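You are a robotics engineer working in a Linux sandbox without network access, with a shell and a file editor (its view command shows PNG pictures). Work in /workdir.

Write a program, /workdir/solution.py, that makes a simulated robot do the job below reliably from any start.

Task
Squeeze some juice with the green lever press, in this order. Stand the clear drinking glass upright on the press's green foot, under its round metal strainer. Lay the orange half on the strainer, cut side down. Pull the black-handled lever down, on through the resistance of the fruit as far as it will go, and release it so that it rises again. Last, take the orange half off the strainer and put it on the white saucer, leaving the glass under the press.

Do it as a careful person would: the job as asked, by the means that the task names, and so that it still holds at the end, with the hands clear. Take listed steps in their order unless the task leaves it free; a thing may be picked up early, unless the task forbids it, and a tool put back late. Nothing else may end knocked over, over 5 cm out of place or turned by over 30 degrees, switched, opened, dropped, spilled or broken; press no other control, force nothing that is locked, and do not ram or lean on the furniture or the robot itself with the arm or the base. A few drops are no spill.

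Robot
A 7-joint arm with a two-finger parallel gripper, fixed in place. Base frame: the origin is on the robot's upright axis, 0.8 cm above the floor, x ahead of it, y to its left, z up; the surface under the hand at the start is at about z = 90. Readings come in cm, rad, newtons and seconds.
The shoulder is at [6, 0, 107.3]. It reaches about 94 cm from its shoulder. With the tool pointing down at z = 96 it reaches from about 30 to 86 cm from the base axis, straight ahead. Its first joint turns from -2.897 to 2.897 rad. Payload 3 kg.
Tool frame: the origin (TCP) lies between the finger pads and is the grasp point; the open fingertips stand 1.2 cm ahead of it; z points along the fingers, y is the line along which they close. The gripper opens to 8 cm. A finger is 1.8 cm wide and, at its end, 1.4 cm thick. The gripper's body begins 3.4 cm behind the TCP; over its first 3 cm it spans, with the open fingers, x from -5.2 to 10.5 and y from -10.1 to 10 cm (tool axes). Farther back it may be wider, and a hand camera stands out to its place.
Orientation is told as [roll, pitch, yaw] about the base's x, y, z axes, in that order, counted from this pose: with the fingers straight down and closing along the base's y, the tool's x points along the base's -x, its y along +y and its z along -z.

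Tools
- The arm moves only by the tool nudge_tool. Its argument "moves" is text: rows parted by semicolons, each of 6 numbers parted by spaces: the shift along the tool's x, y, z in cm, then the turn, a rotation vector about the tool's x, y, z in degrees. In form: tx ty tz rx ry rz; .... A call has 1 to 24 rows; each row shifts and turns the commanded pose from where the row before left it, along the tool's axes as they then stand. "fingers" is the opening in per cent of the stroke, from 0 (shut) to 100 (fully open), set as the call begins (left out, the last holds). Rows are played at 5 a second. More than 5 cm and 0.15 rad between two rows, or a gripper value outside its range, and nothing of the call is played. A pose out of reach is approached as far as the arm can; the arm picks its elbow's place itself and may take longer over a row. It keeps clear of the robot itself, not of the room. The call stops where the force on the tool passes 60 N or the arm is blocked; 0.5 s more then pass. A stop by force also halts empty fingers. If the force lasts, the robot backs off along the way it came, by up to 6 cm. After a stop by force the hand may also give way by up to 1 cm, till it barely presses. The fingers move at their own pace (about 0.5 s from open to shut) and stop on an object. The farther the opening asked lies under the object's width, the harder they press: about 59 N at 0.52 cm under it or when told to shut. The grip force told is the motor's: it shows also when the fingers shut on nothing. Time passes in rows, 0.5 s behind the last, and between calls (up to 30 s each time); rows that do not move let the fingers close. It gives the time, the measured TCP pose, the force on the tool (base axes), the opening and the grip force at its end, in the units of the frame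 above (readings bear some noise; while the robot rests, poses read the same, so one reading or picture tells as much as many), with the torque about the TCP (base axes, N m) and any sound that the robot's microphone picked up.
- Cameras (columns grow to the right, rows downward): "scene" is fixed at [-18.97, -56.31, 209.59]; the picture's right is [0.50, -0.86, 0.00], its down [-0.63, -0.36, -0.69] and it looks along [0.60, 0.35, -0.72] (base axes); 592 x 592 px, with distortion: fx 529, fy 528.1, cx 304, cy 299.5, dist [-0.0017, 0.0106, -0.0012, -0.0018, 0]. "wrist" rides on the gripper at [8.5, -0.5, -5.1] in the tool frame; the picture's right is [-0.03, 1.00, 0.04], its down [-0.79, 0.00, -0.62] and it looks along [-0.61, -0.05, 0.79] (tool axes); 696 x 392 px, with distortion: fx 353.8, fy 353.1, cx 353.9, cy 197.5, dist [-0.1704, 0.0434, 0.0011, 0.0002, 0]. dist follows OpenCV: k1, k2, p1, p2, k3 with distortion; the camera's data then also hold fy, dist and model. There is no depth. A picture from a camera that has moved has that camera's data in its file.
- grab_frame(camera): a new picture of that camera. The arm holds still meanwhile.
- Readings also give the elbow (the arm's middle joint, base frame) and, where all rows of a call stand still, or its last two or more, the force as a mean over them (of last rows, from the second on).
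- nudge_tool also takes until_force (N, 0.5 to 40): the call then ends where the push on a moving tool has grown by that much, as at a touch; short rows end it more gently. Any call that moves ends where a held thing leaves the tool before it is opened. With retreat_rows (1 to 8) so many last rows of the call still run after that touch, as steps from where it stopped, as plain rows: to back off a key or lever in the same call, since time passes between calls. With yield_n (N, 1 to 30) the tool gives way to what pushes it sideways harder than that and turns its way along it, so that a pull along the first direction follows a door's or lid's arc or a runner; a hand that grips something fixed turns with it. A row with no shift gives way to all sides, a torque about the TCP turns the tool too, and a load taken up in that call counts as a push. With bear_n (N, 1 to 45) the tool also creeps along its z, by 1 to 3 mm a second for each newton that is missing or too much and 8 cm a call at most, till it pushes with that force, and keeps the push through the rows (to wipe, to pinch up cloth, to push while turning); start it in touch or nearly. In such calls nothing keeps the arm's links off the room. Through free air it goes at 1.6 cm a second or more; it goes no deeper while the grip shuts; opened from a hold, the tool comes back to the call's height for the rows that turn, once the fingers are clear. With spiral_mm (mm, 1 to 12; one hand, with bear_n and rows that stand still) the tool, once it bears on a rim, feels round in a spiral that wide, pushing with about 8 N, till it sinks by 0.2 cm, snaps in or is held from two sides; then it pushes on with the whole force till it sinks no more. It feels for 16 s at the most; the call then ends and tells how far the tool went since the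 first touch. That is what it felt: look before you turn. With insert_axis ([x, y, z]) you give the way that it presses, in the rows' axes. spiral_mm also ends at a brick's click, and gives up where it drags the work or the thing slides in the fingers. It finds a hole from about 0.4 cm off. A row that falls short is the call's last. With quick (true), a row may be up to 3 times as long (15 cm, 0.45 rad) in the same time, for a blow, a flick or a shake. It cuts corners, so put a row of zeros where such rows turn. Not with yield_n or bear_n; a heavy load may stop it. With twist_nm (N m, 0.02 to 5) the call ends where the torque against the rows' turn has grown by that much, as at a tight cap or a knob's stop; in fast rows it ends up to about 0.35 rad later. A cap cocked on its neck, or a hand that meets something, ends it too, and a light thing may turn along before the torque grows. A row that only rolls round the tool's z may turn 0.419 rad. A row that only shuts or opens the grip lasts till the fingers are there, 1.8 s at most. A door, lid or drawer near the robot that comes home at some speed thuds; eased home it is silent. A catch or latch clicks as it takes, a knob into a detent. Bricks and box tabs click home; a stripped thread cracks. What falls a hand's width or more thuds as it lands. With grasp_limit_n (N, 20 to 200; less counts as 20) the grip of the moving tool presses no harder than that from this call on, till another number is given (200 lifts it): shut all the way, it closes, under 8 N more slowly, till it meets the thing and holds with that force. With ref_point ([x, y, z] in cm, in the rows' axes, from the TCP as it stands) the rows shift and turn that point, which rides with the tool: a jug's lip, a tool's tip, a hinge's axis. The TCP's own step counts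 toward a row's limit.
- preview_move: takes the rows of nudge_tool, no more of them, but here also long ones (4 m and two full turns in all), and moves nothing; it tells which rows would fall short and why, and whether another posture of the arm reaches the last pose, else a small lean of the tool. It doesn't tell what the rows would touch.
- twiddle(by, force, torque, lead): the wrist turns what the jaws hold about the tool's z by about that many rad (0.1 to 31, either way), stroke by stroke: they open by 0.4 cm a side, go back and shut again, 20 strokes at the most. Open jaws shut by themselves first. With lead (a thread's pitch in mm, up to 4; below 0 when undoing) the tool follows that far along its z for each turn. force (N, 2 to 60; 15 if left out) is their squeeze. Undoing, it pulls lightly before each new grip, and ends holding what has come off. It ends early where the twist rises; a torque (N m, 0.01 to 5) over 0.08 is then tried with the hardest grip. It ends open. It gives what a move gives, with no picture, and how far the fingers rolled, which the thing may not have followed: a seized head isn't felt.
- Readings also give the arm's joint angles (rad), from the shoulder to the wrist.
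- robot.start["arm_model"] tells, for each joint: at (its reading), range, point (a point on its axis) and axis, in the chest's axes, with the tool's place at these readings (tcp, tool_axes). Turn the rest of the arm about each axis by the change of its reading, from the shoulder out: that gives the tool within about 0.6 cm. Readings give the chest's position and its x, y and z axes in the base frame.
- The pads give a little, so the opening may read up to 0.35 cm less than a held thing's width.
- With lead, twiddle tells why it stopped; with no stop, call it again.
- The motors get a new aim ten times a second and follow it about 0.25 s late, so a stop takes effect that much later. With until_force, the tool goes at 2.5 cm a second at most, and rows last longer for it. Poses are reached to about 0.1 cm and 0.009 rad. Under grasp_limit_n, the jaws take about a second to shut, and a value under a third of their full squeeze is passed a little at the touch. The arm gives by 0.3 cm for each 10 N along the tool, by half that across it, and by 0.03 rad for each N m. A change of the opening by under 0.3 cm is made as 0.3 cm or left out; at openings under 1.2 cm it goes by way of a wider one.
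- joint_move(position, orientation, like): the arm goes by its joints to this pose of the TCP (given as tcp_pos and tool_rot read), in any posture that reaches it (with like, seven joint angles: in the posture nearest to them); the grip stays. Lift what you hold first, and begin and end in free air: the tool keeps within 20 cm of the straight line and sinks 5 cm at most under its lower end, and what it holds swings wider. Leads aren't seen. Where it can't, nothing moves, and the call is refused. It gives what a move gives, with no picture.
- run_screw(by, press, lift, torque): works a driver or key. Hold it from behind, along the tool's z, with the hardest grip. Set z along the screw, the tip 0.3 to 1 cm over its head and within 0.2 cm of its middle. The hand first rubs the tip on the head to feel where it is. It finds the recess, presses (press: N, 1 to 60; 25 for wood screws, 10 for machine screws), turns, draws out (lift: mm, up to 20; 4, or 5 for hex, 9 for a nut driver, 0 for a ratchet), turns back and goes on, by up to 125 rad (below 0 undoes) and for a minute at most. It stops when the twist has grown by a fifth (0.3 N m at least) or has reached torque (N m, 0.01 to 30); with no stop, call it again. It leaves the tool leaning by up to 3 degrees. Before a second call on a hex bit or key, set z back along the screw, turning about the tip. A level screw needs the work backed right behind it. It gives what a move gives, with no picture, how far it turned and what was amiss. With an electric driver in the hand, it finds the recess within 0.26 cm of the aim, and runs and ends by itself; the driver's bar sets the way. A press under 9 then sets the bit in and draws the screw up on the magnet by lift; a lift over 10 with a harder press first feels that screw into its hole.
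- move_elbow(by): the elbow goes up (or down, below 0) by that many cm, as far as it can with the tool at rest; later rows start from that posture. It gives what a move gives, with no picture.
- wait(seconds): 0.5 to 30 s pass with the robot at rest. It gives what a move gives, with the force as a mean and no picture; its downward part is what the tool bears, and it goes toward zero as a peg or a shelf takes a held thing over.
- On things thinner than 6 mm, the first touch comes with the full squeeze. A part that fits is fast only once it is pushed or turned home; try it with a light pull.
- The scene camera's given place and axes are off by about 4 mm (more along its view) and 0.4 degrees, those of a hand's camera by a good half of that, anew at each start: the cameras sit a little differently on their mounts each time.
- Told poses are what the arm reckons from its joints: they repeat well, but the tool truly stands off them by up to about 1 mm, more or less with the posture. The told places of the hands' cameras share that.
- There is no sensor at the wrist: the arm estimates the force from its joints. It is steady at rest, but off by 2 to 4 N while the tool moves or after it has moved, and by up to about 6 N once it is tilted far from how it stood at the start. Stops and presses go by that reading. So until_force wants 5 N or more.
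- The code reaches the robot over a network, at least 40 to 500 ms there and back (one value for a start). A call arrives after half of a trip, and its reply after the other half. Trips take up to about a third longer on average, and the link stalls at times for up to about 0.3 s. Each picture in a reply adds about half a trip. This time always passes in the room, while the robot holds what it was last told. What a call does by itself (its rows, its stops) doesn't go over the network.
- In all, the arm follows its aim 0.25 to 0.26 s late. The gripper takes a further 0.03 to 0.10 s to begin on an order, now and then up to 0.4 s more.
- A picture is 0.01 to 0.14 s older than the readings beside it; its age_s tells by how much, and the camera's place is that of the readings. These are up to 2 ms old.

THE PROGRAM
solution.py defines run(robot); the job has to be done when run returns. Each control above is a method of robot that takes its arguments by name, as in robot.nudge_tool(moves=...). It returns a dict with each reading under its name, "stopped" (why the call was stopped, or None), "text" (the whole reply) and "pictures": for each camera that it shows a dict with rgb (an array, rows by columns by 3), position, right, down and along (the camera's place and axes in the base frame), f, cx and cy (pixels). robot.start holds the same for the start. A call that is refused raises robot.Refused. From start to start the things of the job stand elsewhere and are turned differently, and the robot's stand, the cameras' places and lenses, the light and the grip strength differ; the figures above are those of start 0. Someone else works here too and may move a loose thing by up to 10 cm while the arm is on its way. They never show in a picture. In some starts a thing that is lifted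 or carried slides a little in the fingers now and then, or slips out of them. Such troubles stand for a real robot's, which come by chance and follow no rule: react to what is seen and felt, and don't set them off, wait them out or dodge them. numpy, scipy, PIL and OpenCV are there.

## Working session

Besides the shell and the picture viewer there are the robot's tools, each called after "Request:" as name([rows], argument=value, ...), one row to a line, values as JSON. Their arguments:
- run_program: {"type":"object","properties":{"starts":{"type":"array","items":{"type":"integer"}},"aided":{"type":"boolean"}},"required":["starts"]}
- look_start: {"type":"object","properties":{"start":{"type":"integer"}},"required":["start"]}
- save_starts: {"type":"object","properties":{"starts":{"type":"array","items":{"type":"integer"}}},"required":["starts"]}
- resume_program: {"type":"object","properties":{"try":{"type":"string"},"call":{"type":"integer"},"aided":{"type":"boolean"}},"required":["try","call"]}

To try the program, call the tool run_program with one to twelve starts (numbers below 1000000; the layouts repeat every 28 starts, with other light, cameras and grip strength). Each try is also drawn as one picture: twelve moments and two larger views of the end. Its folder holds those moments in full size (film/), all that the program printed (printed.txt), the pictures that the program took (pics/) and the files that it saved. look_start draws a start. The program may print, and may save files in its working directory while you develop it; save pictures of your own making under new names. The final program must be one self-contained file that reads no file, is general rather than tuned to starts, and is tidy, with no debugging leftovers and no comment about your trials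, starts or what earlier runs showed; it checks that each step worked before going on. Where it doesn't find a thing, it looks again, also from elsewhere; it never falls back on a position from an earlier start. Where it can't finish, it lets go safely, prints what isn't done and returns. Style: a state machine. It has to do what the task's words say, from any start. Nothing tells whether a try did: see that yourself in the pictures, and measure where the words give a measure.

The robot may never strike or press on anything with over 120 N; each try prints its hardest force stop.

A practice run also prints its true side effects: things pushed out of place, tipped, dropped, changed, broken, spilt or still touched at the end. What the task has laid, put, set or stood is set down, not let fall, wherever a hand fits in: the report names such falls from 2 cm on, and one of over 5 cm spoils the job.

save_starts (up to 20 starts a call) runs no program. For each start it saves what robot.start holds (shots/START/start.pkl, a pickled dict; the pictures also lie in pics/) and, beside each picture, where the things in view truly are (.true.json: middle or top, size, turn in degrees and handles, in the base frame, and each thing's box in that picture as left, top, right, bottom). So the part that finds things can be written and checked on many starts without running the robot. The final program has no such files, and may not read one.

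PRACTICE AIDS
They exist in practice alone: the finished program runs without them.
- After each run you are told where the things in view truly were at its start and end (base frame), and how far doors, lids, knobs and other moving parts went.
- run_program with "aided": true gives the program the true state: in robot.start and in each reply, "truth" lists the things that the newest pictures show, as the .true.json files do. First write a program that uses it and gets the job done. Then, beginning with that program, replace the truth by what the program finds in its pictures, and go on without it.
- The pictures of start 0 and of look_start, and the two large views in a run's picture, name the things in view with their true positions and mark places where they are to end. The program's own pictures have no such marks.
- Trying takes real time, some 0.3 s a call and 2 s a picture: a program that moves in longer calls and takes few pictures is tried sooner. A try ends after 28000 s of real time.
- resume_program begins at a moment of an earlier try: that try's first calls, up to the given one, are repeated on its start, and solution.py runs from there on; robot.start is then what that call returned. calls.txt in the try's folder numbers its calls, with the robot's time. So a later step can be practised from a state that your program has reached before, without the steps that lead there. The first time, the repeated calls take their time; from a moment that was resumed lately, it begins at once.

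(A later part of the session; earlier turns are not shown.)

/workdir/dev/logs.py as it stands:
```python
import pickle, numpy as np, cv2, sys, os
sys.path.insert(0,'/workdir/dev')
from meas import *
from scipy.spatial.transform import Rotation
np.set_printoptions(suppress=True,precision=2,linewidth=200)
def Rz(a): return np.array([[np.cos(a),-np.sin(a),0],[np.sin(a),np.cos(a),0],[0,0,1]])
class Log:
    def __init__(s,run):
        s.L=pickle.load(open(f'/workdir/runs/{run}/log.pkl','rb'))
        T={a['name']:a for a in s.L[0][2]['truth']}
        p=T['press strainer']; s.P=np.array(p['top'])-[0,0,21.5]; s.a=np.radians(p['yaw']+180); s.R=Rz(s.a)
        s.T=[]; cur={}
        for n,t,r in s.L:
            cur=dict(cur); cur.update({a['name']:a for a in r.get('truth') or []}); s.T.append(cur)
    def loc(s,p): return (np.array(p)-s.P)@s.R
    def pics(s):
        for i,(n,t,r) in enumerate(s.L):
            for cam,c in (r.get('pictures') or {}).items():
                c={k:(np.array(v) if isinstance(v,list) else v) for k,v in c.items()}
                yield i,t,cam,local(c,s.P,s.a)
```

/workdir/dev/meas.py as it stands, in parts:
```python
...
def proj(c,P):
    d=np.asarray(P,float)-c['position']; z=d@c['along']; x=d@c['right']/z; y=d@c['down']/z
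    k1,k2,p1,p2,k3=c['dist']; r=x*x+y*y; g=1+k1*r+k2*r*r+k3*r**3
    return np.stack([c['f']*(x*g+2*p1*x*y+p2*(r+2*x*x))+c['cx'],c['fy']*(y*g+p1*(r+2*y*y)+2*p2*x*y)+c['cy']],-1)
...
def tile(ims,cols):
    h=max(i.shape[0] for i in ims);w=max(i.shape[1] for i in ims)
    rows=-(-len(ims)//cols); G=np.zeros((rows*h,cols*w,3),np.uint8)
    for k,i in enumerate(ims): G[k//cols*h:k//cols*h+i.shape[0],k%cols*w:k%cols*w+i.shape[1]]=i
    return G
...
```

```bash
cd /workdir && cat > /tmp/a.py <<'EOF'
import sys; sys.path.insert(0,'/workdir/dev')
from logs import *
for run in ('009_start2','009_start5','009_start10','009_start3'):
    g=Log(run); print(run)
    k=0
    for i,(n,t,r) in enumerate(g.L):
        G=g.T[i]['orange half']
        if t in('take orange','loaded','handle') and 'tcp_pos' in r and g.loc(G['centre'])[2]>20 or t=='loaded' and 'tcp_pos' in r:
            print(i,n,t,r.get('time_s'),g.loc(r['tcp_pos']) if 'tcp_pos' in r else '',g.loc(G['centre']),r.get('ft_force'),r.get('gripper_width'),r.get('gripper_force'),r.get('heard'))
print(g.T[0]['orange half'])
EOF
python3 /tmp/a.py
```

```text
009_start2
51 nudge_tool take orange 63.8 [-20.2   19.31  30.11] [-20.21  19.37  29.6 ] [1.5, 1.0, -0.5] 6.19 20.0 None
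52 nudge_tool take orange 65.0 [-18.28  14.23  30.17] [-18.27  14.28  29.6 ] [-2.0, 0.8, 1.0] 6.19 19.4 None
53 nudge_tool take orange 67.8 [-12.31  -0.84  30.56] [-12.29  -0.84  30.  ] [-1.1, 0.6, 2.3] 6.19 20.1 None
54 nudge_tool take orange 68.9 [-10.35  -5.9   30.55] [-10.35  -5.93  30.  ] [-1.3, 0.8, 0.4] 6.19 20.0 None
55 nudge_tool take orange 70.3 [-3.01 -1.75 28.61] [-2.99 -1.7  28.1 ] [-1.5, 0.8, 0.2] 6.19 18.9 None
56 nudge_tool take orange 71.3 [-0.67 -0.3  26.2 ] [-0.67 -0.27 25.6 ] [-0.9, -0.2, 1.0] 6.19 19.4 None
57 nudge_tool take orange 72.5 [-0.69 -0.3  26.22] [-0.67 -0.27 25.7 ] [-0.7, -0.1, 1.0] 6.19 19.6 None
58 nudge_tool take orange 75.9 [-0.05  0.08 23.53] [-0.06  0.08 23.  ] [-1.4, 0.1, 3.1] 6.2 20.1 None
59 nudge_tool take orange 77.5 [-0.05  0.08 23.53] [-0.06  0.08 22.9 ] [-1.7, 0.3, 1.7] 7.07 2.3 None
62 nudge_tool loaded 80.2 [-10.42  -5.94  30.51] [-40.08   6.63 -15.  ] [-0.3, 0.9, 1.3] 7.0 0.0 None
64 joint_move loaded 83.0 [-13.69   6.74  63.78] [-40.08   6.63 -15.  ] [-1.6, -1.0, 0.6] 7.0 0.1 None
65 joint_move loaded 84.8 [-9.58  0.04 65.9 ] [-40.08   6.63 -15.  ] [-2.0, -0.6, 2.7] 7.0 0.0 None
009_start5
52 nudge_tool take orange 73.2 [-22.46  18.94  30.14] [-22.45  19.    29.7 ] [2.9, 0.3, -0.4] 5.93 27.4 None
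53 nudge_tool take orange 74.6 [-20.02  13.99  30.08] [-20.02  14.01  29.7 ] [1.0, -0.5, 0.9] 5.93 27.1 None
54 nudge_tool take orange 76.7 [-12.8  -1.   30.6] [-12.74  -0.96  30.2 ] [-0.4, 0.5, 1.2] 5.93 27.1 None
55 nudge_tool take orange 78.0 [-10.41  -6.    30.49] [-10.41  -5.94  30.1 ] [0.9, 0.1, 0.4] 5.93 26.9 None
56 nudge_tool take orange 79.5 [-3.03 -1.68 28.54] [-3.06 -1.69 28.1 ] [1.1, -0.5, 1.0] 5.93 27.1 None
57 nudge_tool take orange 80.6 [-0.73 -0.34 26.13] [-0.71 -0.38 25.7 ] [0.4, 0.1, 0.8] 5.93 27.6 None
58 nudge_tool take orange 81.9 [-0.71 -0.35 26.12] [-0.71 -0.38 25.7 ] [0.9, -0.4, 0.7] 5.93 27.1 None
59 nudge_tool take orange 85.4 [-0.02  0.04 23.57] [ 0.   0.1 23.1] [1.6, 0.2, 2.7] 5.93 27.1 None
60 nudge_tool take orange 87.8 [-0.02  0.04 23.56] [ 0.   0.1 23. ] [1.6, 0.3, 1.4] 7.0 2.7 None
61 nudge_tool take orange 89.1 [-3.07 -1.73 28.43] [-3.06 -1.69 27.8 ] [0.7, -0.1, -0.3] 7.01 2.8 None
63 nudge_tool loaded 90.7 [-10.42  -5.98  30.47] [-10.41  -5.94  29.9 ] [-0.2, 0.2, 0.9] 7.01 2.9 None
65 joint_move loaded 93.0 [-13.41  -5.83  48.01] [-13.11  -5.85  47.5 ] [0.0, 0.0, 0.1] 7.01 2.5 None
66 joint_move loaded 94.5 [-24.01  -4.64  64.6 ] [-23.58  -4.68  64.2 ] [-0.7, 0.3, 2.4] 7.01 2.9 None
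67 joint_move loaded 95.9 [-15.67  -2.86  65.47] [-15.31  -2.87  65.  ] [-1.9, -0.8, 1.5] 7.01 3.1 None
68 joint_move loaded 97.3 [-9.55  0.12 65.86] [-9.3   0.12 65.3 ] [0.2, 0.3, 1.0] 7.01 2.7 None
70 nudge_tool handle 99.2 [-2.67 -0.02 60.15] [-30.73  -8.83  20.8 ] [0.6, 0.0, 2.5] 6.95 0.0 thud
009_start10
51 nudge_tool take orange 80.6 [-21.5   19.02  30.1 ] [-21.5  19.   29.6] [0.1, -1.2, -1.9] 5.94 26.8 None
52 nudge_tool take orange 82.1 [-19.21  13.96  30.11] [-19.2  13.9  29.6] [-0.9, -0.9, -1.1] 5.94 26.1 None
53 nudge_tool take orange 84.3 [-12.64  -1.05  30.52] [-12.7  -1.1  30. ] [1.3, 0.3, -0.2] 5.94 26.6 None
54 nudge_tool take orange 85.9 [-10.41  -6.1   30.54] [-10.4  -6.1  30. ] [1.1, 0.4, 0.1] 5.91 26.8 None
55 nudge_tool take orange 87.5 [-3.04 -1.82 28.53] [-3.1 -1.8 28. ] [0.7, 0.7, -0.6] 5.91 26.9 None
56 nudge_tool take orange 88.9 [-0.7  -0.44 26.19] [-0.7 -0.4 25.7] [2.1, -0.7, -0.3] 5.91 26.3 None
57 nudge_tool take orange 90.3 [-0.75 -0.45 26.18] [-0.8 -0.5 25.7] [2.2, -0.3, -1.0] 5.91 26.5 None
58 nudge_tool take orange 93.7 [-0.07  0.   23.57] [-0.1  0.  23.1] [1.4, 1.5, 0.7] 5.94 26.3 None
59 nudge_tool take orange 96.1 [-0.07  0.   23.56] [-0.1  0.  22.9] [1.6, 1.3, -0.3] 7.0 1.9 None
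60 nudge_tool take orange 97.5 [-3.06 -1.81 28.54] [-3.1 -1.8 27.9] [1.4, -0.9, -0.5] 7.03 1.8 None
62 nudge_tool loaded 99.5 [-10.43  -6.01  30.53] [-10.4  -6.   29.8] [1.8, 0.8, -1.0] 7.03 2.9 None
64 joint_move loaded 102.1 [-12.5  -3.4  61.3] [-12.2  -3.4  60.7] [1.9, 0.9, -0.1] 7.03 2.3 None
65 joint_move loaded 104.1 [-29.92   0.03  86.66] [-29.4   0.2  86.3] [3.8, -0.8, 1.2] 7.03 2.6 None
66 joint_move loaded 105.8 [-52.5   -3.95 100.52] [-52.   -3.6 100.4] [4.7, -0.7, 2.9] 7.03 2.7 None
67 joint_move loaded 107.4 [-27.87   3.07  87.52] [-27.4   3.3  87.2] [3.1, 0.0, 2.1] 7.03 2.6 None
68 joint_move loaded 109.7 [-9.65  0.01 65.95] [-9.4  0.  65.3] [1.7, 0.2, 0.5] 7.03 2.9 None
009_start3
52 nudge_tool take orange 71.0 [-20.7   19.95  30.14] [-20.68  19.96  29.7 ] [1.7, 0.3, -0.3] 5.97 25.8 None
53 nudge_tool take orange 72.4 [-18.61  14.81  30.16] [-18.68  14.78  29.7 ] [0.0, -0.1, -0.3] 5.97 25.4 None
54 nudge_tool take orange 74.5 [-12.49  -0.83  30.58] [-12.49  -0.8   30.1 ] [0.1, -0.9, -1.8] 5.97 25.8 None
55 nudge_tool take orange 75.7 [-10.38  -6.    30.6 ] [-10.42  -6.05  30.1 ] [-2.0, 0.7, -1.5] 5.97 25.5 None
56 nudge_tool take orange 77.2 [-3.09 -1.76 28.63] [-3.14 -1.78 28.1 ] [-0.2, 0.6, -1.4] 5.97 25.6 None
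57 nudge_tool take orange 78.2 [-0.73 -0.36 26.22] [-0.75 -0.41 25.7 ] [1.2, -1.4, -0.2] 5.97 25.5 None
58 nudge_tool take orange 79.5 [-0.73 -0.38 26.16] [-0.75 -0.41 25.7 ] [1.1, -1.1, -0.4] 5.97 25.7 None
59 nudge_tool take orange 83.0 [-0.04 -0.07 23.59] [-0.07 -0.08 23.1 ] [0.0, -0.2, 1.6] 5.97 25.2 None
60 nudge_tool take orange 84.6 [-0.04 -0.07 23.58] [-0.07 -0.08 22.9 ] [-0.1, 0.1, 0.4] 7.0 2.3 None
61 nudge_tool take orange 85.9 [-3.07 -1.68 28.48] [-2.25 -1.22 22.9 ] [2.2, 1.3, 0.6] 7.0 0.1 None
63 nudge_tool loaded 87.4 [-10.38  -5.99  30.42] [-2.25 -1.22 22.9 ] [1.1, 0.6, -0.4] 7.0 0.2 None
65 joint_move loaded 89.4 [-9.3   2.37 41.94] [-2.25 -1.22 22.9 ] [1.7, 1.5, -2.0] 7.0 0.1 None
66 joint_move loaded 91.0 [-11.25   8.88  54.48] [-2.25 -1.22 22.9 ] [-0.3, 2.4, 0.7] 7.0 0.1 None
67 joint_move loaded 93.0 [-9.58  0.11 65.92] [-2.25 -1.22 22.9 ] [0.3, 2.8, 1.2] 7.0 0.0 None
69 nudge_tool handle 94.8 [-2.72  0.04 60.09] [-2.25 -1.22 22.9 ] [0.6, 4.0, 2.4] 7.0 0.1 None
70 nudge_tool handle 97.3 [-2.72 -0.01 60.07] [-2.25 -1.22 22.9 ] [1.9, 3.4, 3.2] 2.48 57.1 None
116 nudge_tool take orange 159.5 [-5.51 -0.02 28.61] [-2.25 -1.22 22.9 ] [0.3, 4.6, 0.4] 7.95 0.1 None
118 nudge_tool take orange 160.8 [-3.   -0.97 26.18] [-2.25 -1.22 22.9 ] [-2.0, 1.9, 0.0] 7.95 0.0 None
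120 nudge_tool take orange 162.3 [-2.29 -1.28 23.55] [-2.25 -1.22 22.9 ] [-0.1, 3.3, 0.1] 7.95 0.0 None
121 nudge_tool take orange 165.5 [-2.3  -1.27 23.56] [-2.25 -1.22 23.1 ] [-0.3, 3.3, 0.0] 6.04 25.6 None
122 nudge_tool take orange 167.2 [-5.57 -0.08 28.55] [-5.6  -0.04 28.1 ] [-0.1, 0.4, 0.9] 6.01 26.9 None
123 nudge_tool take orange 168.8 [-13.55   2.87  30.57] [-13.53   2.88  30.1 ] [-0.3, 3.1, 1.9] 6.01 26.2 None
124 nudge_tool take orange 170.0 [-11.61   6.14  30.6 ] [-11.63   6.13  30.2 ] [0.1, 1.4, -0.5] 6.01 26.9 None
{'name': 'orange half', 'centre': [8.7, 52.0, 90.6], 'corners': [[10.8, 49.0, 89.3], [11.8, 54.0, 89.3], [6.7, 55.0, 89.3], [5.7, 50.0, 89.3]], 'top_z': 92.8}
```

```bash
cd /workdir && for s in 8 3; do echo == $s; sed -n '/^lever/,/released/p' runs/009_start$s/out.txt | cut -c1-170; done; python3 - <<'EOF'
import sys; sys.path.insert(0,'/workdir/dev')
from logs import *
g=Log('009_start8'); print(g.T[0]['orange press lever'])
ims=[np.ascontiguousarray(c['rgb'][:,:,::-1]) for i,t,cam,c in g.pics() if t in('handle','lever','pressed','loaded')]
cv2.imwrite('v/a.png',tile(ims,3))
EOF
```

```text
== 8
lever (50, 0)
 cmd 0 meas -0.0 true -0.0 Ft 1.9 [-1.8  2.5 -0.7] [-0.21, -0.53, -0.06] 2.48 116.0
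 cmd 10 meas 9.8 true 9.8 Ft -2.7 [1.5 2.1 2.7] [-0.12, -0.44, 0.05] 2.48 116.0
 cmd 20 meas 19.7 true 19.7 Ft -2.7 [1.1 2.4 2.8] [-0.13, -0.55, 0.05] 2.48 116.0
 cmd 30 meas 29.6 true 29.6 Ft -4.3 [2.6 3.  3.5] [-0.36, -0.51, -0.16] 2.48 116.0
 cmd 40 meas 39.5 true 39.4 Ft -5.8 [0.5 2.  6.3] [0.0, -0.54, 0.04] 2.48 116.0
 cmd 45 meas 44.5 true 44.4 Ft -6.5 [0.5 2.6 6.9] [-0.05, -0.5, 0.06] 2.48 116.0
 cmd 50 meas 49.4 true 49.3 Ft -6.9 [-0.4  1.4  7.4] [-0.17, -0.36, -0.02] 2.48 116.0
 cmd 54 meas 53.3 true 53.2 Ft -6.3 [-1.6  1.5  6.9] [-0.14, -0.52, 0.08] 2.48 116.0
 cmd 57 meas 56.4 true 56.3 Ft -7.7 [-0.6  0.4  8. ] [-0.05, -0.25, -0.17] 2.48 116.0
 cmd 60 meas 59.3 true 59.2 Ft -8.5 [-1.3 -0.6  8.8] [-0.06, -0.27, -0.06] 2.48 116.0
 cmd 62 meas 61.4 true 61.3 Ft -7.7 [-1.6  0.3  7.9] [-0.17, -0.28, -0.01] 2.48 116.0
 cmd 64 meas 63.1 true 63.0 Ft -11.6 [-1.1  0.4 11.7] [-0.14, -0.31, -0.04] 2.48 116.0
 cmd 66 meas 64.2 true 64.2 Ft -22.1 [-2.2 -1.6 22.3] [-0.21, -0.29, 0.02] 2.48 115.8
   SOUND heard thud
 cmd 68 meas 65.5 true 65.2 Ft -31.5 [-2.7 -2.7 31.7] [-0.22, -0.17, -0.12] 2.46 115.7
   STOP nudge_tool 136.4 stopped in row 2: the held thing left the tool; the commanded pose is now the measured one
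 cmd 69 meas 66.5 true 63.5 Ft -11.2 [-0.4  0.8 11.2] [-0.26, 0.21, -0.11] 0.0 115.9
   STOP nudge_tool 141.2 stopped in row 13: the force on the tool passed its limit at 85 N (the readings are from after the stop); the commanded pose is now the measured 
 cmd 16 meas 43.3 true 40.0 Ft 3.3 [11.3  7.3 -8.8] [0.23, 3.51, -0.04] 0.14 116.0
 cmd 16 meas 42.5 true 39.2 Ft -5.4 [ 3.1 -0.9  4.5] [-0.08, 0.05, -0.14] 7.98 116.0
 cmd 16 meas 42.5 true 39.2 Ft -5.3 [ 2.9 -0.9  4.5] [-0.1, 0.03, -0.13] 7.98 116.0
152 released [-21.91   0.12  50.18] F [-1.4  0.5  1.2] w 7.98 0.1 orange [-3.43 -1.44 21.5 ] rel [ 18.49  -1.56 -28.68] tilt 0.0
== 3
lever (50, 0)
 cmd 0 meas 0.1 true -0.0 Ft -5.0 [4.1 1.1 3.3] [-1.04, 0.41, -0.97] 2.48 114.3
 cmd 10 meas 9.3 true 9.2 Ft -16.6 [15.8  2.3  6. ] [0.08, -0.28, -0.22] 2.48 114.3
 cmd 20 meas 19.3 true 19.2 Ft -19.3 [15.3  1.9 11.8] [-0.05, -0.28, -0.37] 2.48 114.3
 cmd 30 meas 29.0 true 28.9 Ft -19.7 [16.8 -0.  11.8] [0.26, -0.28, -0.03] 2.48 114.3
 cmd 40 meas 38.7 true 38.6 Ft -23.0 [15.4  3.6 17.7] [0.19, -0.34, -0.05] 2.48 114.3
 cmd 45 meas 43.5 true 43.5 Ft -23.7 [13.2  2.8 20. ] [0.18, -0.33, 0.05] 2.48 114.3
 cmd 50 meas 48.5 true 48.4 Ft -23.6 [ 9.9 -0.7 21.5] [0.12, -0.44, -0.16] 2.48 114.3
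 cmd 54 meas 52.3 true 52.2 Ft -24.9 [ 9.6  0.4 23.2] [0.08, -0.26, -0.11] 2.48 114.3
 cmd 57 meas 55.3 true 55.2 Ft -25.3 [ 6.  -1.2 24.6] [0.1, -0.32, -0.05] 2.48 114.3
 cmd 60 meas 58.1 true 58.1 Ft -23.9 [ 3.7 -2.7 23.6] [0.03, -0.42, -0.1] 2.48 114.3
 cmd 62 meas 60.0 true 60.0 Ft -24.7 [ 5.4 -4.3 24.2] [-0.01, -0.17, -0.11] 2.48 114.3
 cmd 64 meas 62.1 true 62.0 Ft -26.5 [ 1.5 -1.6 26.5] [0.02, -0.26, -0.11] 2.48 114.3
 cmd 66 meas 63.3 true 63.3 Ft -35.4 [ 0.4 -4.  35.5] [0.05, -0.33, -0.13] 2.48 114.2
 cmd 68 meas 64.5 true 64.4 Ft -47.1 [-0.9 -4.7 47.2] [0.04, -0.34, -0.11] 2.48 113.9
   SOUND heard thud
 cmd 69 meas 65.1 true 65.1 Ft -53.2 [-2.2 -5.5 53.4] [0.0, -0.22, -0.15] 2.48 113.8
 cmd 16 meas 15.7 true 14.7 Ft -16.6 [18.3  2.3  3.5] [-0.75, 0.44, -0.14] 2.48 114.3
 cmd 16 meas 15.8 true -0.0 Ft -2.7 [2.8 4.  0.9] [-0.57, 0.12, -0.37] 7.95 114.3
 cmd 16 meas 15.8 true -0.0 Ft -2.8 [2.8 4.1 1. ] [-0.57, 0.11, -0.38] 7.95 114.3
152 released [-15.51  -0.04  61.85] F [2.  1.5 1.9] w 7.95 0.1 orange [-2.25 -1.22 21.5 ] rel [ 13.26  -1.18 -40.35] tilt 0.1
{'name': 'orange press lever', 'centre': [58.2, 31.3, 132.5], 'handles': [[53.1, 31.2, 148.1]], 'moves': 'turns', 'axis': [0.02, -1.0, 0.0], 'pivot': [65.1, 31.4, 118.4], 'now': -0.0, 'shut_open': [0.0, 68.0]}
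```

View /workdir/v/a.png

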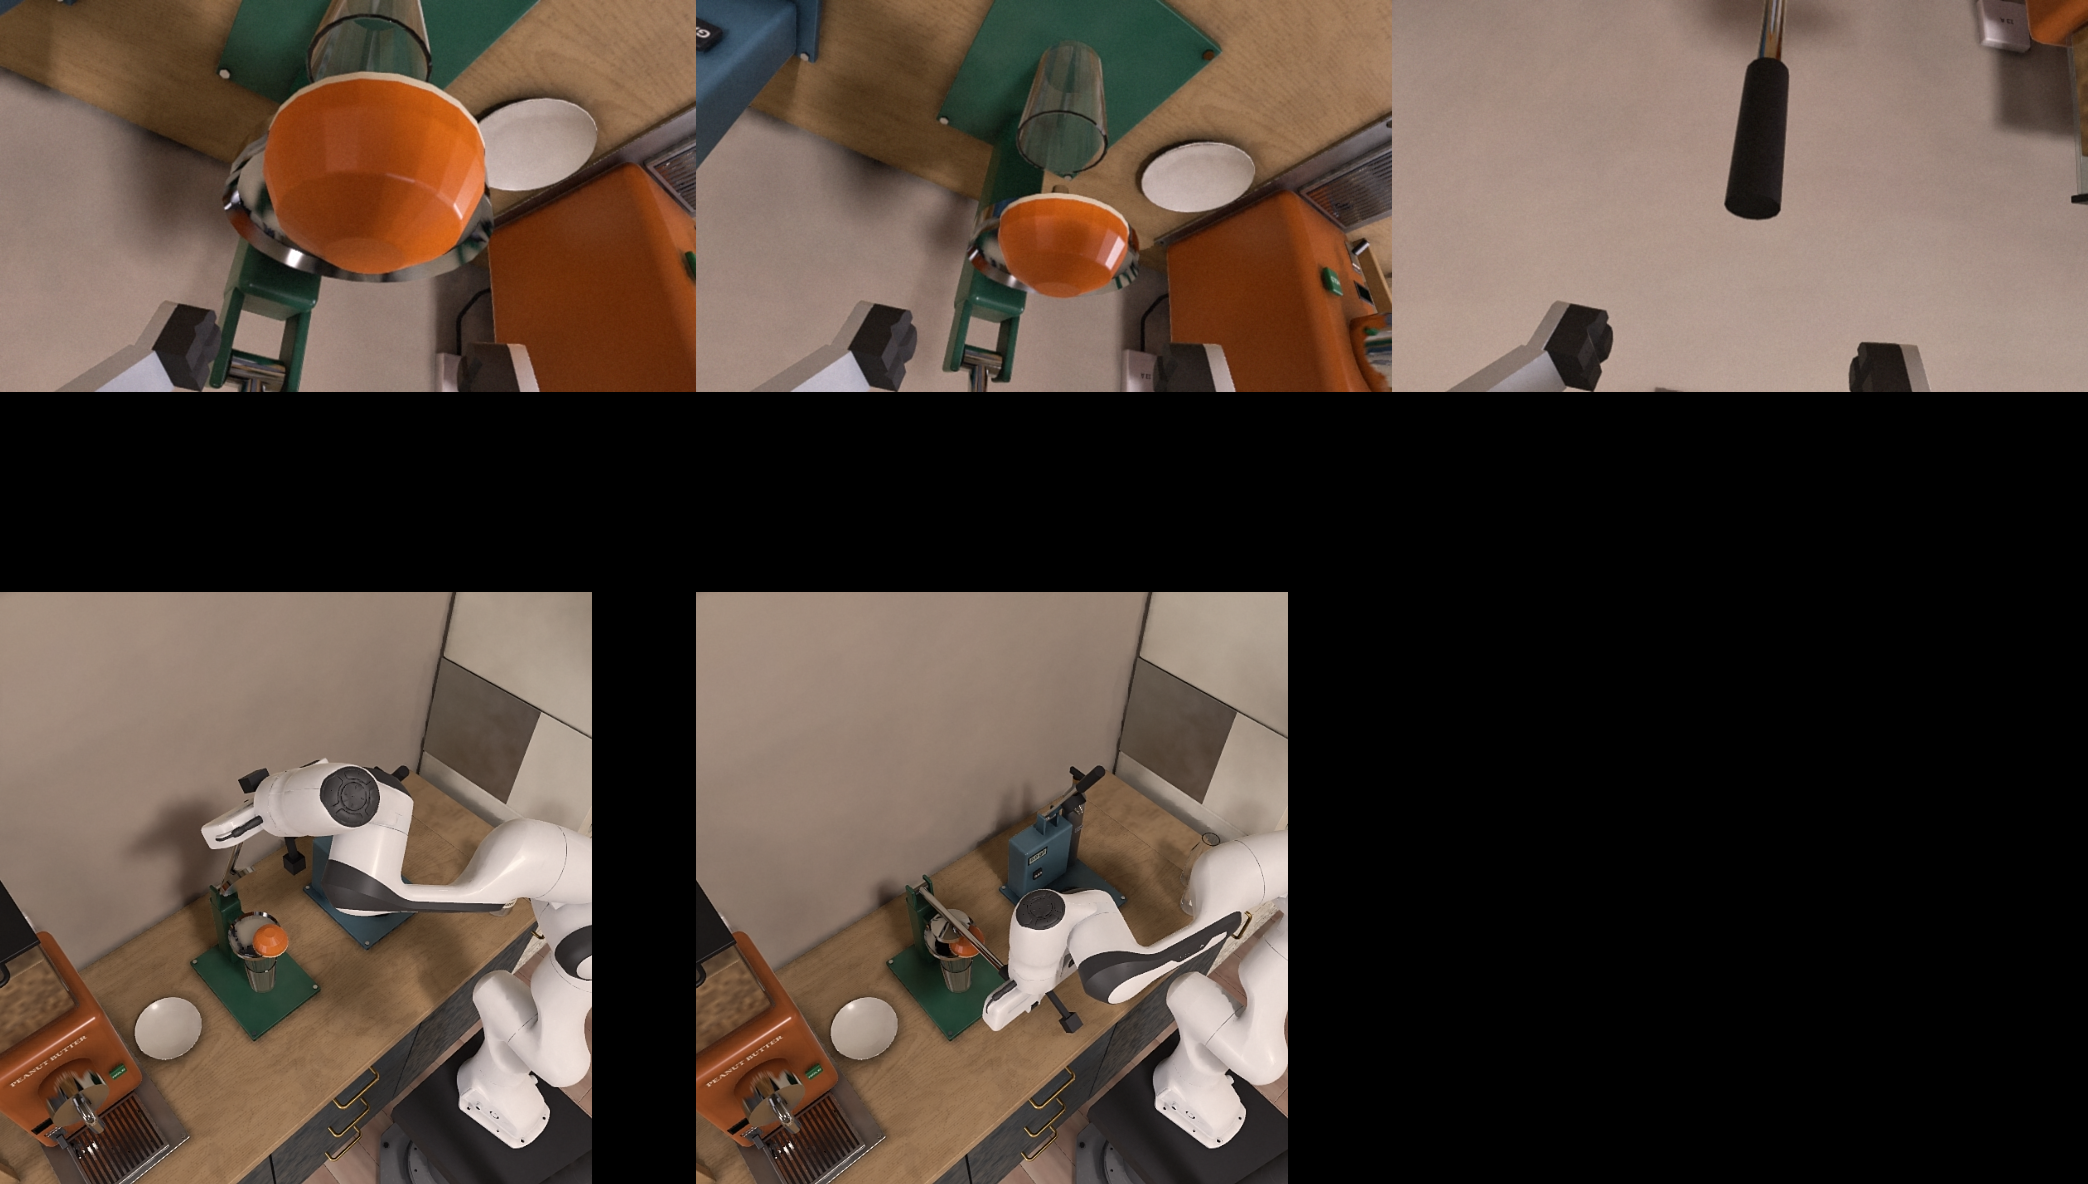

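```bash
cd /workdir && for r in 008_start22 009_start2 009_start6 009_start10 009_start18; do echo == $r; sed -n '/^lever/,/released/p' runs/$r/out.txt runs/$r/printed.txt 2>/dev/null | grep -v 'cmd \(45\|54\|57\|70.5\|71.5\|72.5\) ' | sed 's/ \[[^]]*,[^]]*\]//' | cut -c1-110; done
```

```text
== 008_start22
lever (50, 0)
 cmd 0 meas -0.1 true -0.0 Ft -1.1 [ 1.2 -2.7  0. ] 2.48 114.7
 cmd 10 meas 9.9 true 10.0 Ft -4.6 [ 4.3 -3.4  1.8] 2.48 114.7
 cmd 20 meas 19.9 true 20.2 Ft -4.7 [ 3.9 -3.7  2.7] 2.48 114.7
 cmd 30 meas 29.7 true 30.1 Ft -4.5 [ 5.1 -2.7  1.7] 2.48 114.7
 cmd 40 meas 39.9 true 40.3 Ft -4.5 [ 7.3 -2.6  1.2] 2.48 114.7
 cmd 50 meas 49.8 true 50.2 Ft -4.4 [ 8.4 -3.9  1.9] 2.48 114.7
 cmd 60 meas 59.7 true 60.0 Ft -5.7 [11.9 -2.   4. ] 2.48 114.7
 cmd 62 meas 61.4 true 61.6 Ft -8.9 [10.2 -2.7  7.8] 2.48 114.6
 cmd 64 meas 62.7 true 62.9 Ft -17.4 [10.6 -4.5 16.5] 2.48 114.4
 cmd 66 meas 64.0 true 64.3 Ft -25.5 [ 9.  -5.7 24.9] 2.48 114.2
   SOUND heard thud
 cmd 68 meas 65.2 true 65.5 Ft -36.2 [ 7.6 -5.4 35.9] 2.48 114.0
 cmd 69 meas 65.8 true 66.0 Ft -42.5 [ 4.2 -3.9 42.4] 2.48 113.9
 cmd 70 meas 66.3 true 66.5 Ft -49.6 [ 4.8 -4.2 49.5] 2.48 113.8
 cmd 16 meas 16.1 true 15.8 Ft -0.1 [ 1.  -4.2 -1.1] 2.48 114.6
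 cmd 16 meas 16.1 true -0.0 Ft 0.4 [ 0.  -0.9 -0.7] 7.98 114.6
 cmd 16 meas 16.1 true -0.0 Ft 0.5 [-0.1 -1.  -0.8] 7.98 114.6
162 released [-15.77   0.2   61.8 ] F [ 0.2 -1.8  0.6] w 7.98 0.1 orange [ 0.08 -0.06 21.5 ] rel [ 15.85  -0.2
== 009_start2
lever (50, 0)
 cmd 0 meas 0.1 true -0.0 Ft 0.0 [-1.4 -0.6  3.4] 2.5 77.6
 cmd 10 meas 9.9 true 9.7 Ft -2.9 [1.3 1.9 3.4] 2.5 77.6
 cmd 20 meas 20.0 true 19.7 Ft -2.5 [-0.7  2.7  4.6] 2.5 77.6
 cmd 30 meas 30.0 true 29.6 Ft -4.9 [1.3 3.3 5.2] 2.5 77.6
 cmd 40 meas 39.9 true 39.4 Ft -4.0 [-3.9  3.2  6.6] 2.49 77.6
 cmd 50 meas 49.9 true 49.2 Ft -5.4 [-3.9  2.5  6.9] 2.49 77.6
 cmd 60 meas 59.9 true 59.1 Ft -6.3 [-5.3  4.7  7.1] 2.49 77.6
 cmd 62 meas 61.9 true 61.0 Ft -5.3 [-6.7  3.8  6. ] 2.49 77.6
 cmd 64 meas 63.9 true 63.0 Ft -4.6 [-5.6  3.3  5. ] 2.49 77.6
   SOUND heard thud
 cmd 66 meas 65.9 true 64.8 Ft -3.9 [-5.2  3.3  4.1] 2.48 77.6
 cmd 68 meas 68.0 true 66.7 Ft -4.1 [-5.3  3.4  4.1] 2.46 77.6
 cmd 69 meas 69.0 true 67.5 Ft -3.2 [-4.6  3.6  3.1] 2.42 77.6
   STOP nudge_tool 127.3 stopped in row 2: the held thing left the tool; the commanded pose is now the measure
 cmd 70 meas 69.8 true 66.8 Ft -2.8 [2.2 0.4 2.9] 0.0 77.6
   STOP nudge_tool 131.8 stopped in row 13: the force on the tool passed its limit at 104 N (the readings are 
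 cmd 16 meas 44.1 true 40.8 Ft 4.1 [12.   1.8 -9.8] 0.14 77.6
 cmd 16 meas 43.6 true 40.2 Ft -2.6 [0.7 0.8 2.5] 8.0 77.6
 cmd 16 meas 43.6 true 40.2 Ft -2.4 [0.5 0.8 2.4] 8.0 77.6
141 released [-21.59  -0.21  50.22] F [ 1.4  0.6 -0.5] w 8.0 0.0 orange [-40.08   6.63 -16.4 ] rel [-18.49   6
== 009_start6
lever (50, 0)
   SOUND heard thud
   SOUND heard thud
 cmd 0 meas -0.0 true -0.0 Ft 2.6 [-1.6  2.4 -3. ] 2.48 95.1
 cmd 10 meas 9.4 true 9.3 Ft -13.4 [12.3  0.4  5.4] 2.48 95.1
 cmd 20 meas 19.4 true 19.0 Ft -15.3 [12.6 -0.8  8.9] 2.48 95.1
 cmd 30 meas 29.0 true 28.5 Ft -17.9 [10.5  0.4 14.5] 2.48 95.1
 cmd 40 meas 38.7 true 38.0 Ft -20.3 [ 8.5 -0.  18.5] 2.48 95.1
 cmd 50 meas 48.6 true 47.6 Ft -20.9 [-3.5 -1.4 23.4] 2.48 95.1
 cmd 60 meas 58.4 true 57.3 Ft -22.5 [-11.7  -1.4  24.8] 2.48 95.1
 cmd 62 meas 60.4 true 59.2 Ft -22.6 [-11.5  -1.8  24.3] 2.48 95.1
 cmd 64 meas 62.3 true 58.9 Ft -24.0 [-13.6  -2.7  25.5] 0.14 95.1
 cmd 66 meas 64.3 true 60.9 Ft -25.0 [-20.3  -1.6  26.4] 0.14 95.1
 cmd 68 meas 66.2 true 62.8 Ft -25.5 [-24.   -3.1  26.3] 0.14 95.1
 cmd 69 meas 67.3 true 64.0 Ft -26.3 [-24.2  -2.9  26.6] 0.11 95.1
   SOUND heard thud
 cmd 70 meas 68.4 true 65.2 Ft -26.5 [-22.3  -2.7  26.3] 0.07 95.1
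 cmd 71 meas 69.4 true 66.4 Ft -26.3 [-21.6  -2.4  25.8] 0.0 95.1
 cmd 72 meas 70.5 true 67.5 Ft -25.6 [-21.3  -1.5  24.7] 0.0 95.1
 cmd 73 meas 71.0 true 68.0 Ft -34.3 [-24.6  -1.2  33.1] 0.0 95.1
 cmd 73.5 meas 71.0 true 68.0 Ft -41.4 [-25.4  -1.1  40.1] 0.0 95.1
 cmd 74 meas 71.0 true 68.0 Ft -48.6 [-26.4  -1.3  47.3] 0.0 95.1
   STOP nudge_tool 164.4 stopped in row 16: the arm was blocked (hand on something outside); the commanded pos
 cmd 16 meas 40.6 true 37.3 Ft -14.8 [15.  -0.7  8.9] 0.14 95.1
 cmd 16 meas 40.2 true 36.9 Ft -18.0 [11.5  2.7 14.3] 7.99 95.1
 cmd 16 meas 40.2 true 36.9 Ft -17.9 [11.5  3.  14.2] 7.99 95.1
174 released [-20.66  -0.06  51.83] F [ 0.6  0.4 -1.7] w 7.99 0.0 orange [-18.05   3.7    1.5 ] rel [  2.61   
== 009_start10
lever (50, 0)
   SOUND heard thud
   SOUND heard thud, thud
 cmd 0 meas -0.0 true -0.0 Ft -2.8 [ 2.4 -0.7  1.6] 2.49 4.6
 cmd 10 meas 9.2 true 9.1 Ft -22.4 [19.1  1.  11.8] 2.49 4.6
 cmd 20 meas 19.0 true 18.9 Ft -25.2 [20.6 -0.3 14.7] 2.49 4.6
 cmd 30 meas 28.7 true 28.4 Ft -24.9 [18.8 -0.3 16.8] 2.49 4.6
 cmd 40 meas 38.3 true 37.9 Ft -26.0 [15.   0.2 21.4] 2.49 4.6
 cmd 50 meas 47.8 true 47.4 Ft -30.8 [ 4.9 -4.5 31. ] 2.49 4.6
 cmd 60 meas 57.6 true 57.2 Ft -32.2 [-2.4 -5.8 33.2] 2.46 4.6
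 cmd 62 meas 59.5 true 59.1 Ft -33.4 [-4.7 -4.9 34.5] 2.46 4.6
 cmd 64 meas 61.5 true 61.1 Ft -33.2 [-9.5 -4.3 34.5] 2.46 4.6
 cmd 66 meas 63.5 true 63.0 Ft -32.2 [-10.6  -4.6  33.1] 2.46 4.6
   SOUND heard thud
 cmd 68 meas 65.5 true 65.0 Ft -33.6 [-12.6  -5.4  34.2] 2.46 4.6
 cmd 69 meas 66.5 true 66.0 Ft -32.4 [-14.3  -6.   32.8] 2.46 4.6
 cmd 70 meas 67.4 true 66.9 Ft -32.3 [-13.   -6.7  32.4] 2.46 4.6
 cmd 71 meas 68.5 true 68.0 Ft -33.6 [-17.2  -4.   33.4] 2.46 4.6
 cmd 72 meas 68.6 true 68.0 Ft -45.8 [-21.2  -7.5  45.6] 2.49 4.6
 cmd 16 meas 15.5 true 14.0 Ft -18.8 [23.3  3.2  0.6] 2.49 4.6
 cmd 16 meas 15.7 true -0.0 Ft -2.5 [1.6 0.7 2.1] 7.98 4.6
 cmd 16 meas 15.7 true -0.0 Ft -2.5 [1.6 0.5 2. ] 7.98 4.6
193 released [-15.28  -0.07  61.53] F [2.8 0.4 0.1] w 7.98 0.0 orange [-95.7 -84.6 -89.2] rel [ -80.42  -84.53
== 009_start18
lever (50, 0)
   SOUND heard thud
   SOUND heard thud, thud, thud, thud
 cmd 0 meas 0.0 true -0.0 Ft 0.7 [-0.4 -0.4 -1. ] 2.48 6.3
 cmd 10 meas 9.4 true 9.4 Ft -13.1 [10.7  4.8  7.6] 2.48 3.7
 cmd 20 meas 19.2 true 19.1 Ft -18.6 [14.6  5.5 11.5] 2.48 3.0
 cmd 30 meas 28.9 true 28.9 Ft -19.4 [13.1  4.6 14.4] 2.48 3.0
 cmd 40 meas 38.5 true 38.4 Ft -19.8 [ 9.2  4.4 17.6] 2.48 3.0
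 cmd 50 meas 48.4 true 48.2 Ft -23.6 [ 7.3  1.8 22.5] 2.48 3.0
 cmd 60 meas 58.0 true 57.8 Ft -24.5 [ 1.1 -3.8 24.7] 2.48 3.0
 cmd 62 meas 60.0 true 59.8 Ft -25.9 [-0.  -3.6 26.2] 2.48 3.0
 cmd 64 meas 61.9 true 61.8 Ft -27.4 [-0.8 -3.6 27.6] 2.48 3.0
 cmd 66 meas 63.9 true 63.7 Ft -26.4 [-3.4 -4.6 26.7] 2.48 3.0
   SOUND heard thud
 cmd 68 meas 65.8 true 65.7 Ft -28.2 [-3.1 -6.1 28.3] 2.48 3.0
 cmd 69 meas 66.9 true 66.8 Ft -28.4 [-3.8 -9.2 28.5] 2.48 3.0
 cmd 70 meas 67.9 true 67.8 Ft -27.7 [-6.1 -6.8 27.7] 2.48 3.0
 cmd 71 meas 68.2 true 68.0 Ft -38.3 [-5.5 -7.8 38.3] 2.48 3.0
 cmd 72 meas 68.2 true 68.0 Ft -51.6 [-5.9 -9.2 51.6] 2.48 3.0
 cmd 16 meas 15.7 true 14.6 Ft -12.2 [13.9  4.   2. ] 2.48 3.0
 cmd 16 meas 15.7 true -0.0 Ft 2.2 [-2.3 -2.1 -0.6] 7.99 3.0
 cmd 16 meas 15.7 true -0.0 Ft 2.2 [-2.3 -2.  -0.6] 7.99 3.0
151 released [-15.39  -0.08  61.74] F [-1.2 -3.   0.7] w 7.99 0.1 orange [-203.4   107.03  -89.2 ] rel [-188.0
```

```bash
cd /workdir && cat > /tmp/a.py <<'EOF'
import sys; sys.path.insert(0,'/workdir/dev')
from logs import *
ims=[]
s=np.radians(68); h=np.array([-np.cos(s),0,np.sin(s)])
for run in ('009_start8','009_start3','009_start2'):
    g=Log(run)
    for i,t,cam,c in g.pics():
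        if t=='handle':
            im=np.ascontiguousarray(c['rgb'][:,:,::-1]); im=cv2.resize(im,None,fx=2,fy=2)
            for r in (26.5,37.5):
                P=np.array([10.5,0,27.5])+r*h+1.3*(np.outer(np.cos(np.arange(0,6.3,.2)),[0,1,0])+np.outer(np.sin(np.arange(0,6.3,.2)),np.cross(h,[0,1,0])))
                for u in proj(c,P): cv2.circle(im,tuple(int(round(x*2+.5)) for x in u),1,(0,255,255),-1)
            ims.append(im[:600,500:950])
    print(run,[r['gripper_force'] for n,t,r in g.L if t=='lever' and 'gripper_force' in r][:3])
cv2.imwrite('v/a.png',tile(ims,3))
EOF
python3 /tmp/a.py; cat dev/plantest.py | head -40
```

```text
009_start8 [35.1, 35.2, 35.3]
009_start3 [57.0, 56.9, 57.4]
009_start2 [22.2, 22.3, 21.6]
import sys,pickle,time,json
sys.path.insert(0,'/workdir/dev')
import meas
exec(''.join(open(f'/workdir/src/{f}.py').read() for f in ('00_head','10_kin','20_space','30_arm','40_routes')))
np.set_printoptions(suppress=True,precision=2,linewidth=200)
for s in map(int,sys.argv[1:]):
    T,P,a=meas.truth(s); st=pickle.load(open(f'/workdir/shots/{s}/start.pkl','rb'))
    sp=Space(st['arm_model']['range'],relative(reading_pose(st),picture_pose(st['pictures']['wrist'])))
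    sp.site=Pose(P,turn_about(2,a)); loc=lambda p:((np.array(p)-P)@sp.site.axes)*[1,1,0]
    g=T['juice glass']; G=Thing(loc(g['centre']),sum(g['size'][:2])/4,g['size'][2])
    O=Thing(loc(T['orange half']['centre']),3.5,3.5); S=Thing(loc(T['saucer']['centre']),7.5,1.9)
    sp.things=dict(glass=G,orange=O,saucer=S); q=np.array(st['joint angles'])
    t=time.time(); out=[s,'c0 %.1f'%sp.clearance(q)[0]]
    grip=low_glass_grip(G,sp.balls[-1,1:])
    ok=[h for h in range(-180,180,15) if sp.choose([Route(glass_approach(grip,G.base,h*DEG))],q,('glass',),entries=6)[0]]
    out+=['G',G.base[:2],round(grip.tilt/DEG),ok]
    ok2=[h for h in range(-90,91,15) if sp.choose([Route([grip_pose(grip,FOOT_TOP*UP,h*DEG,9,4)]+glass_delivery(grip,h*DEG))],q,('glass',),entries=6)[0]]
    out+=['D',ok2]
    og=Grip(23*DEG,1.9,0)
    ok3=[h for h in range(-180,180,15) if sp.choose([Route(orange_approach(og,S.base+.5*UP,h*DEG))],q,('saucer',),entries=6)[0]]
    out+=['S',ok3]
    print(*out,'%.1fs'%(time.time()-t))
```

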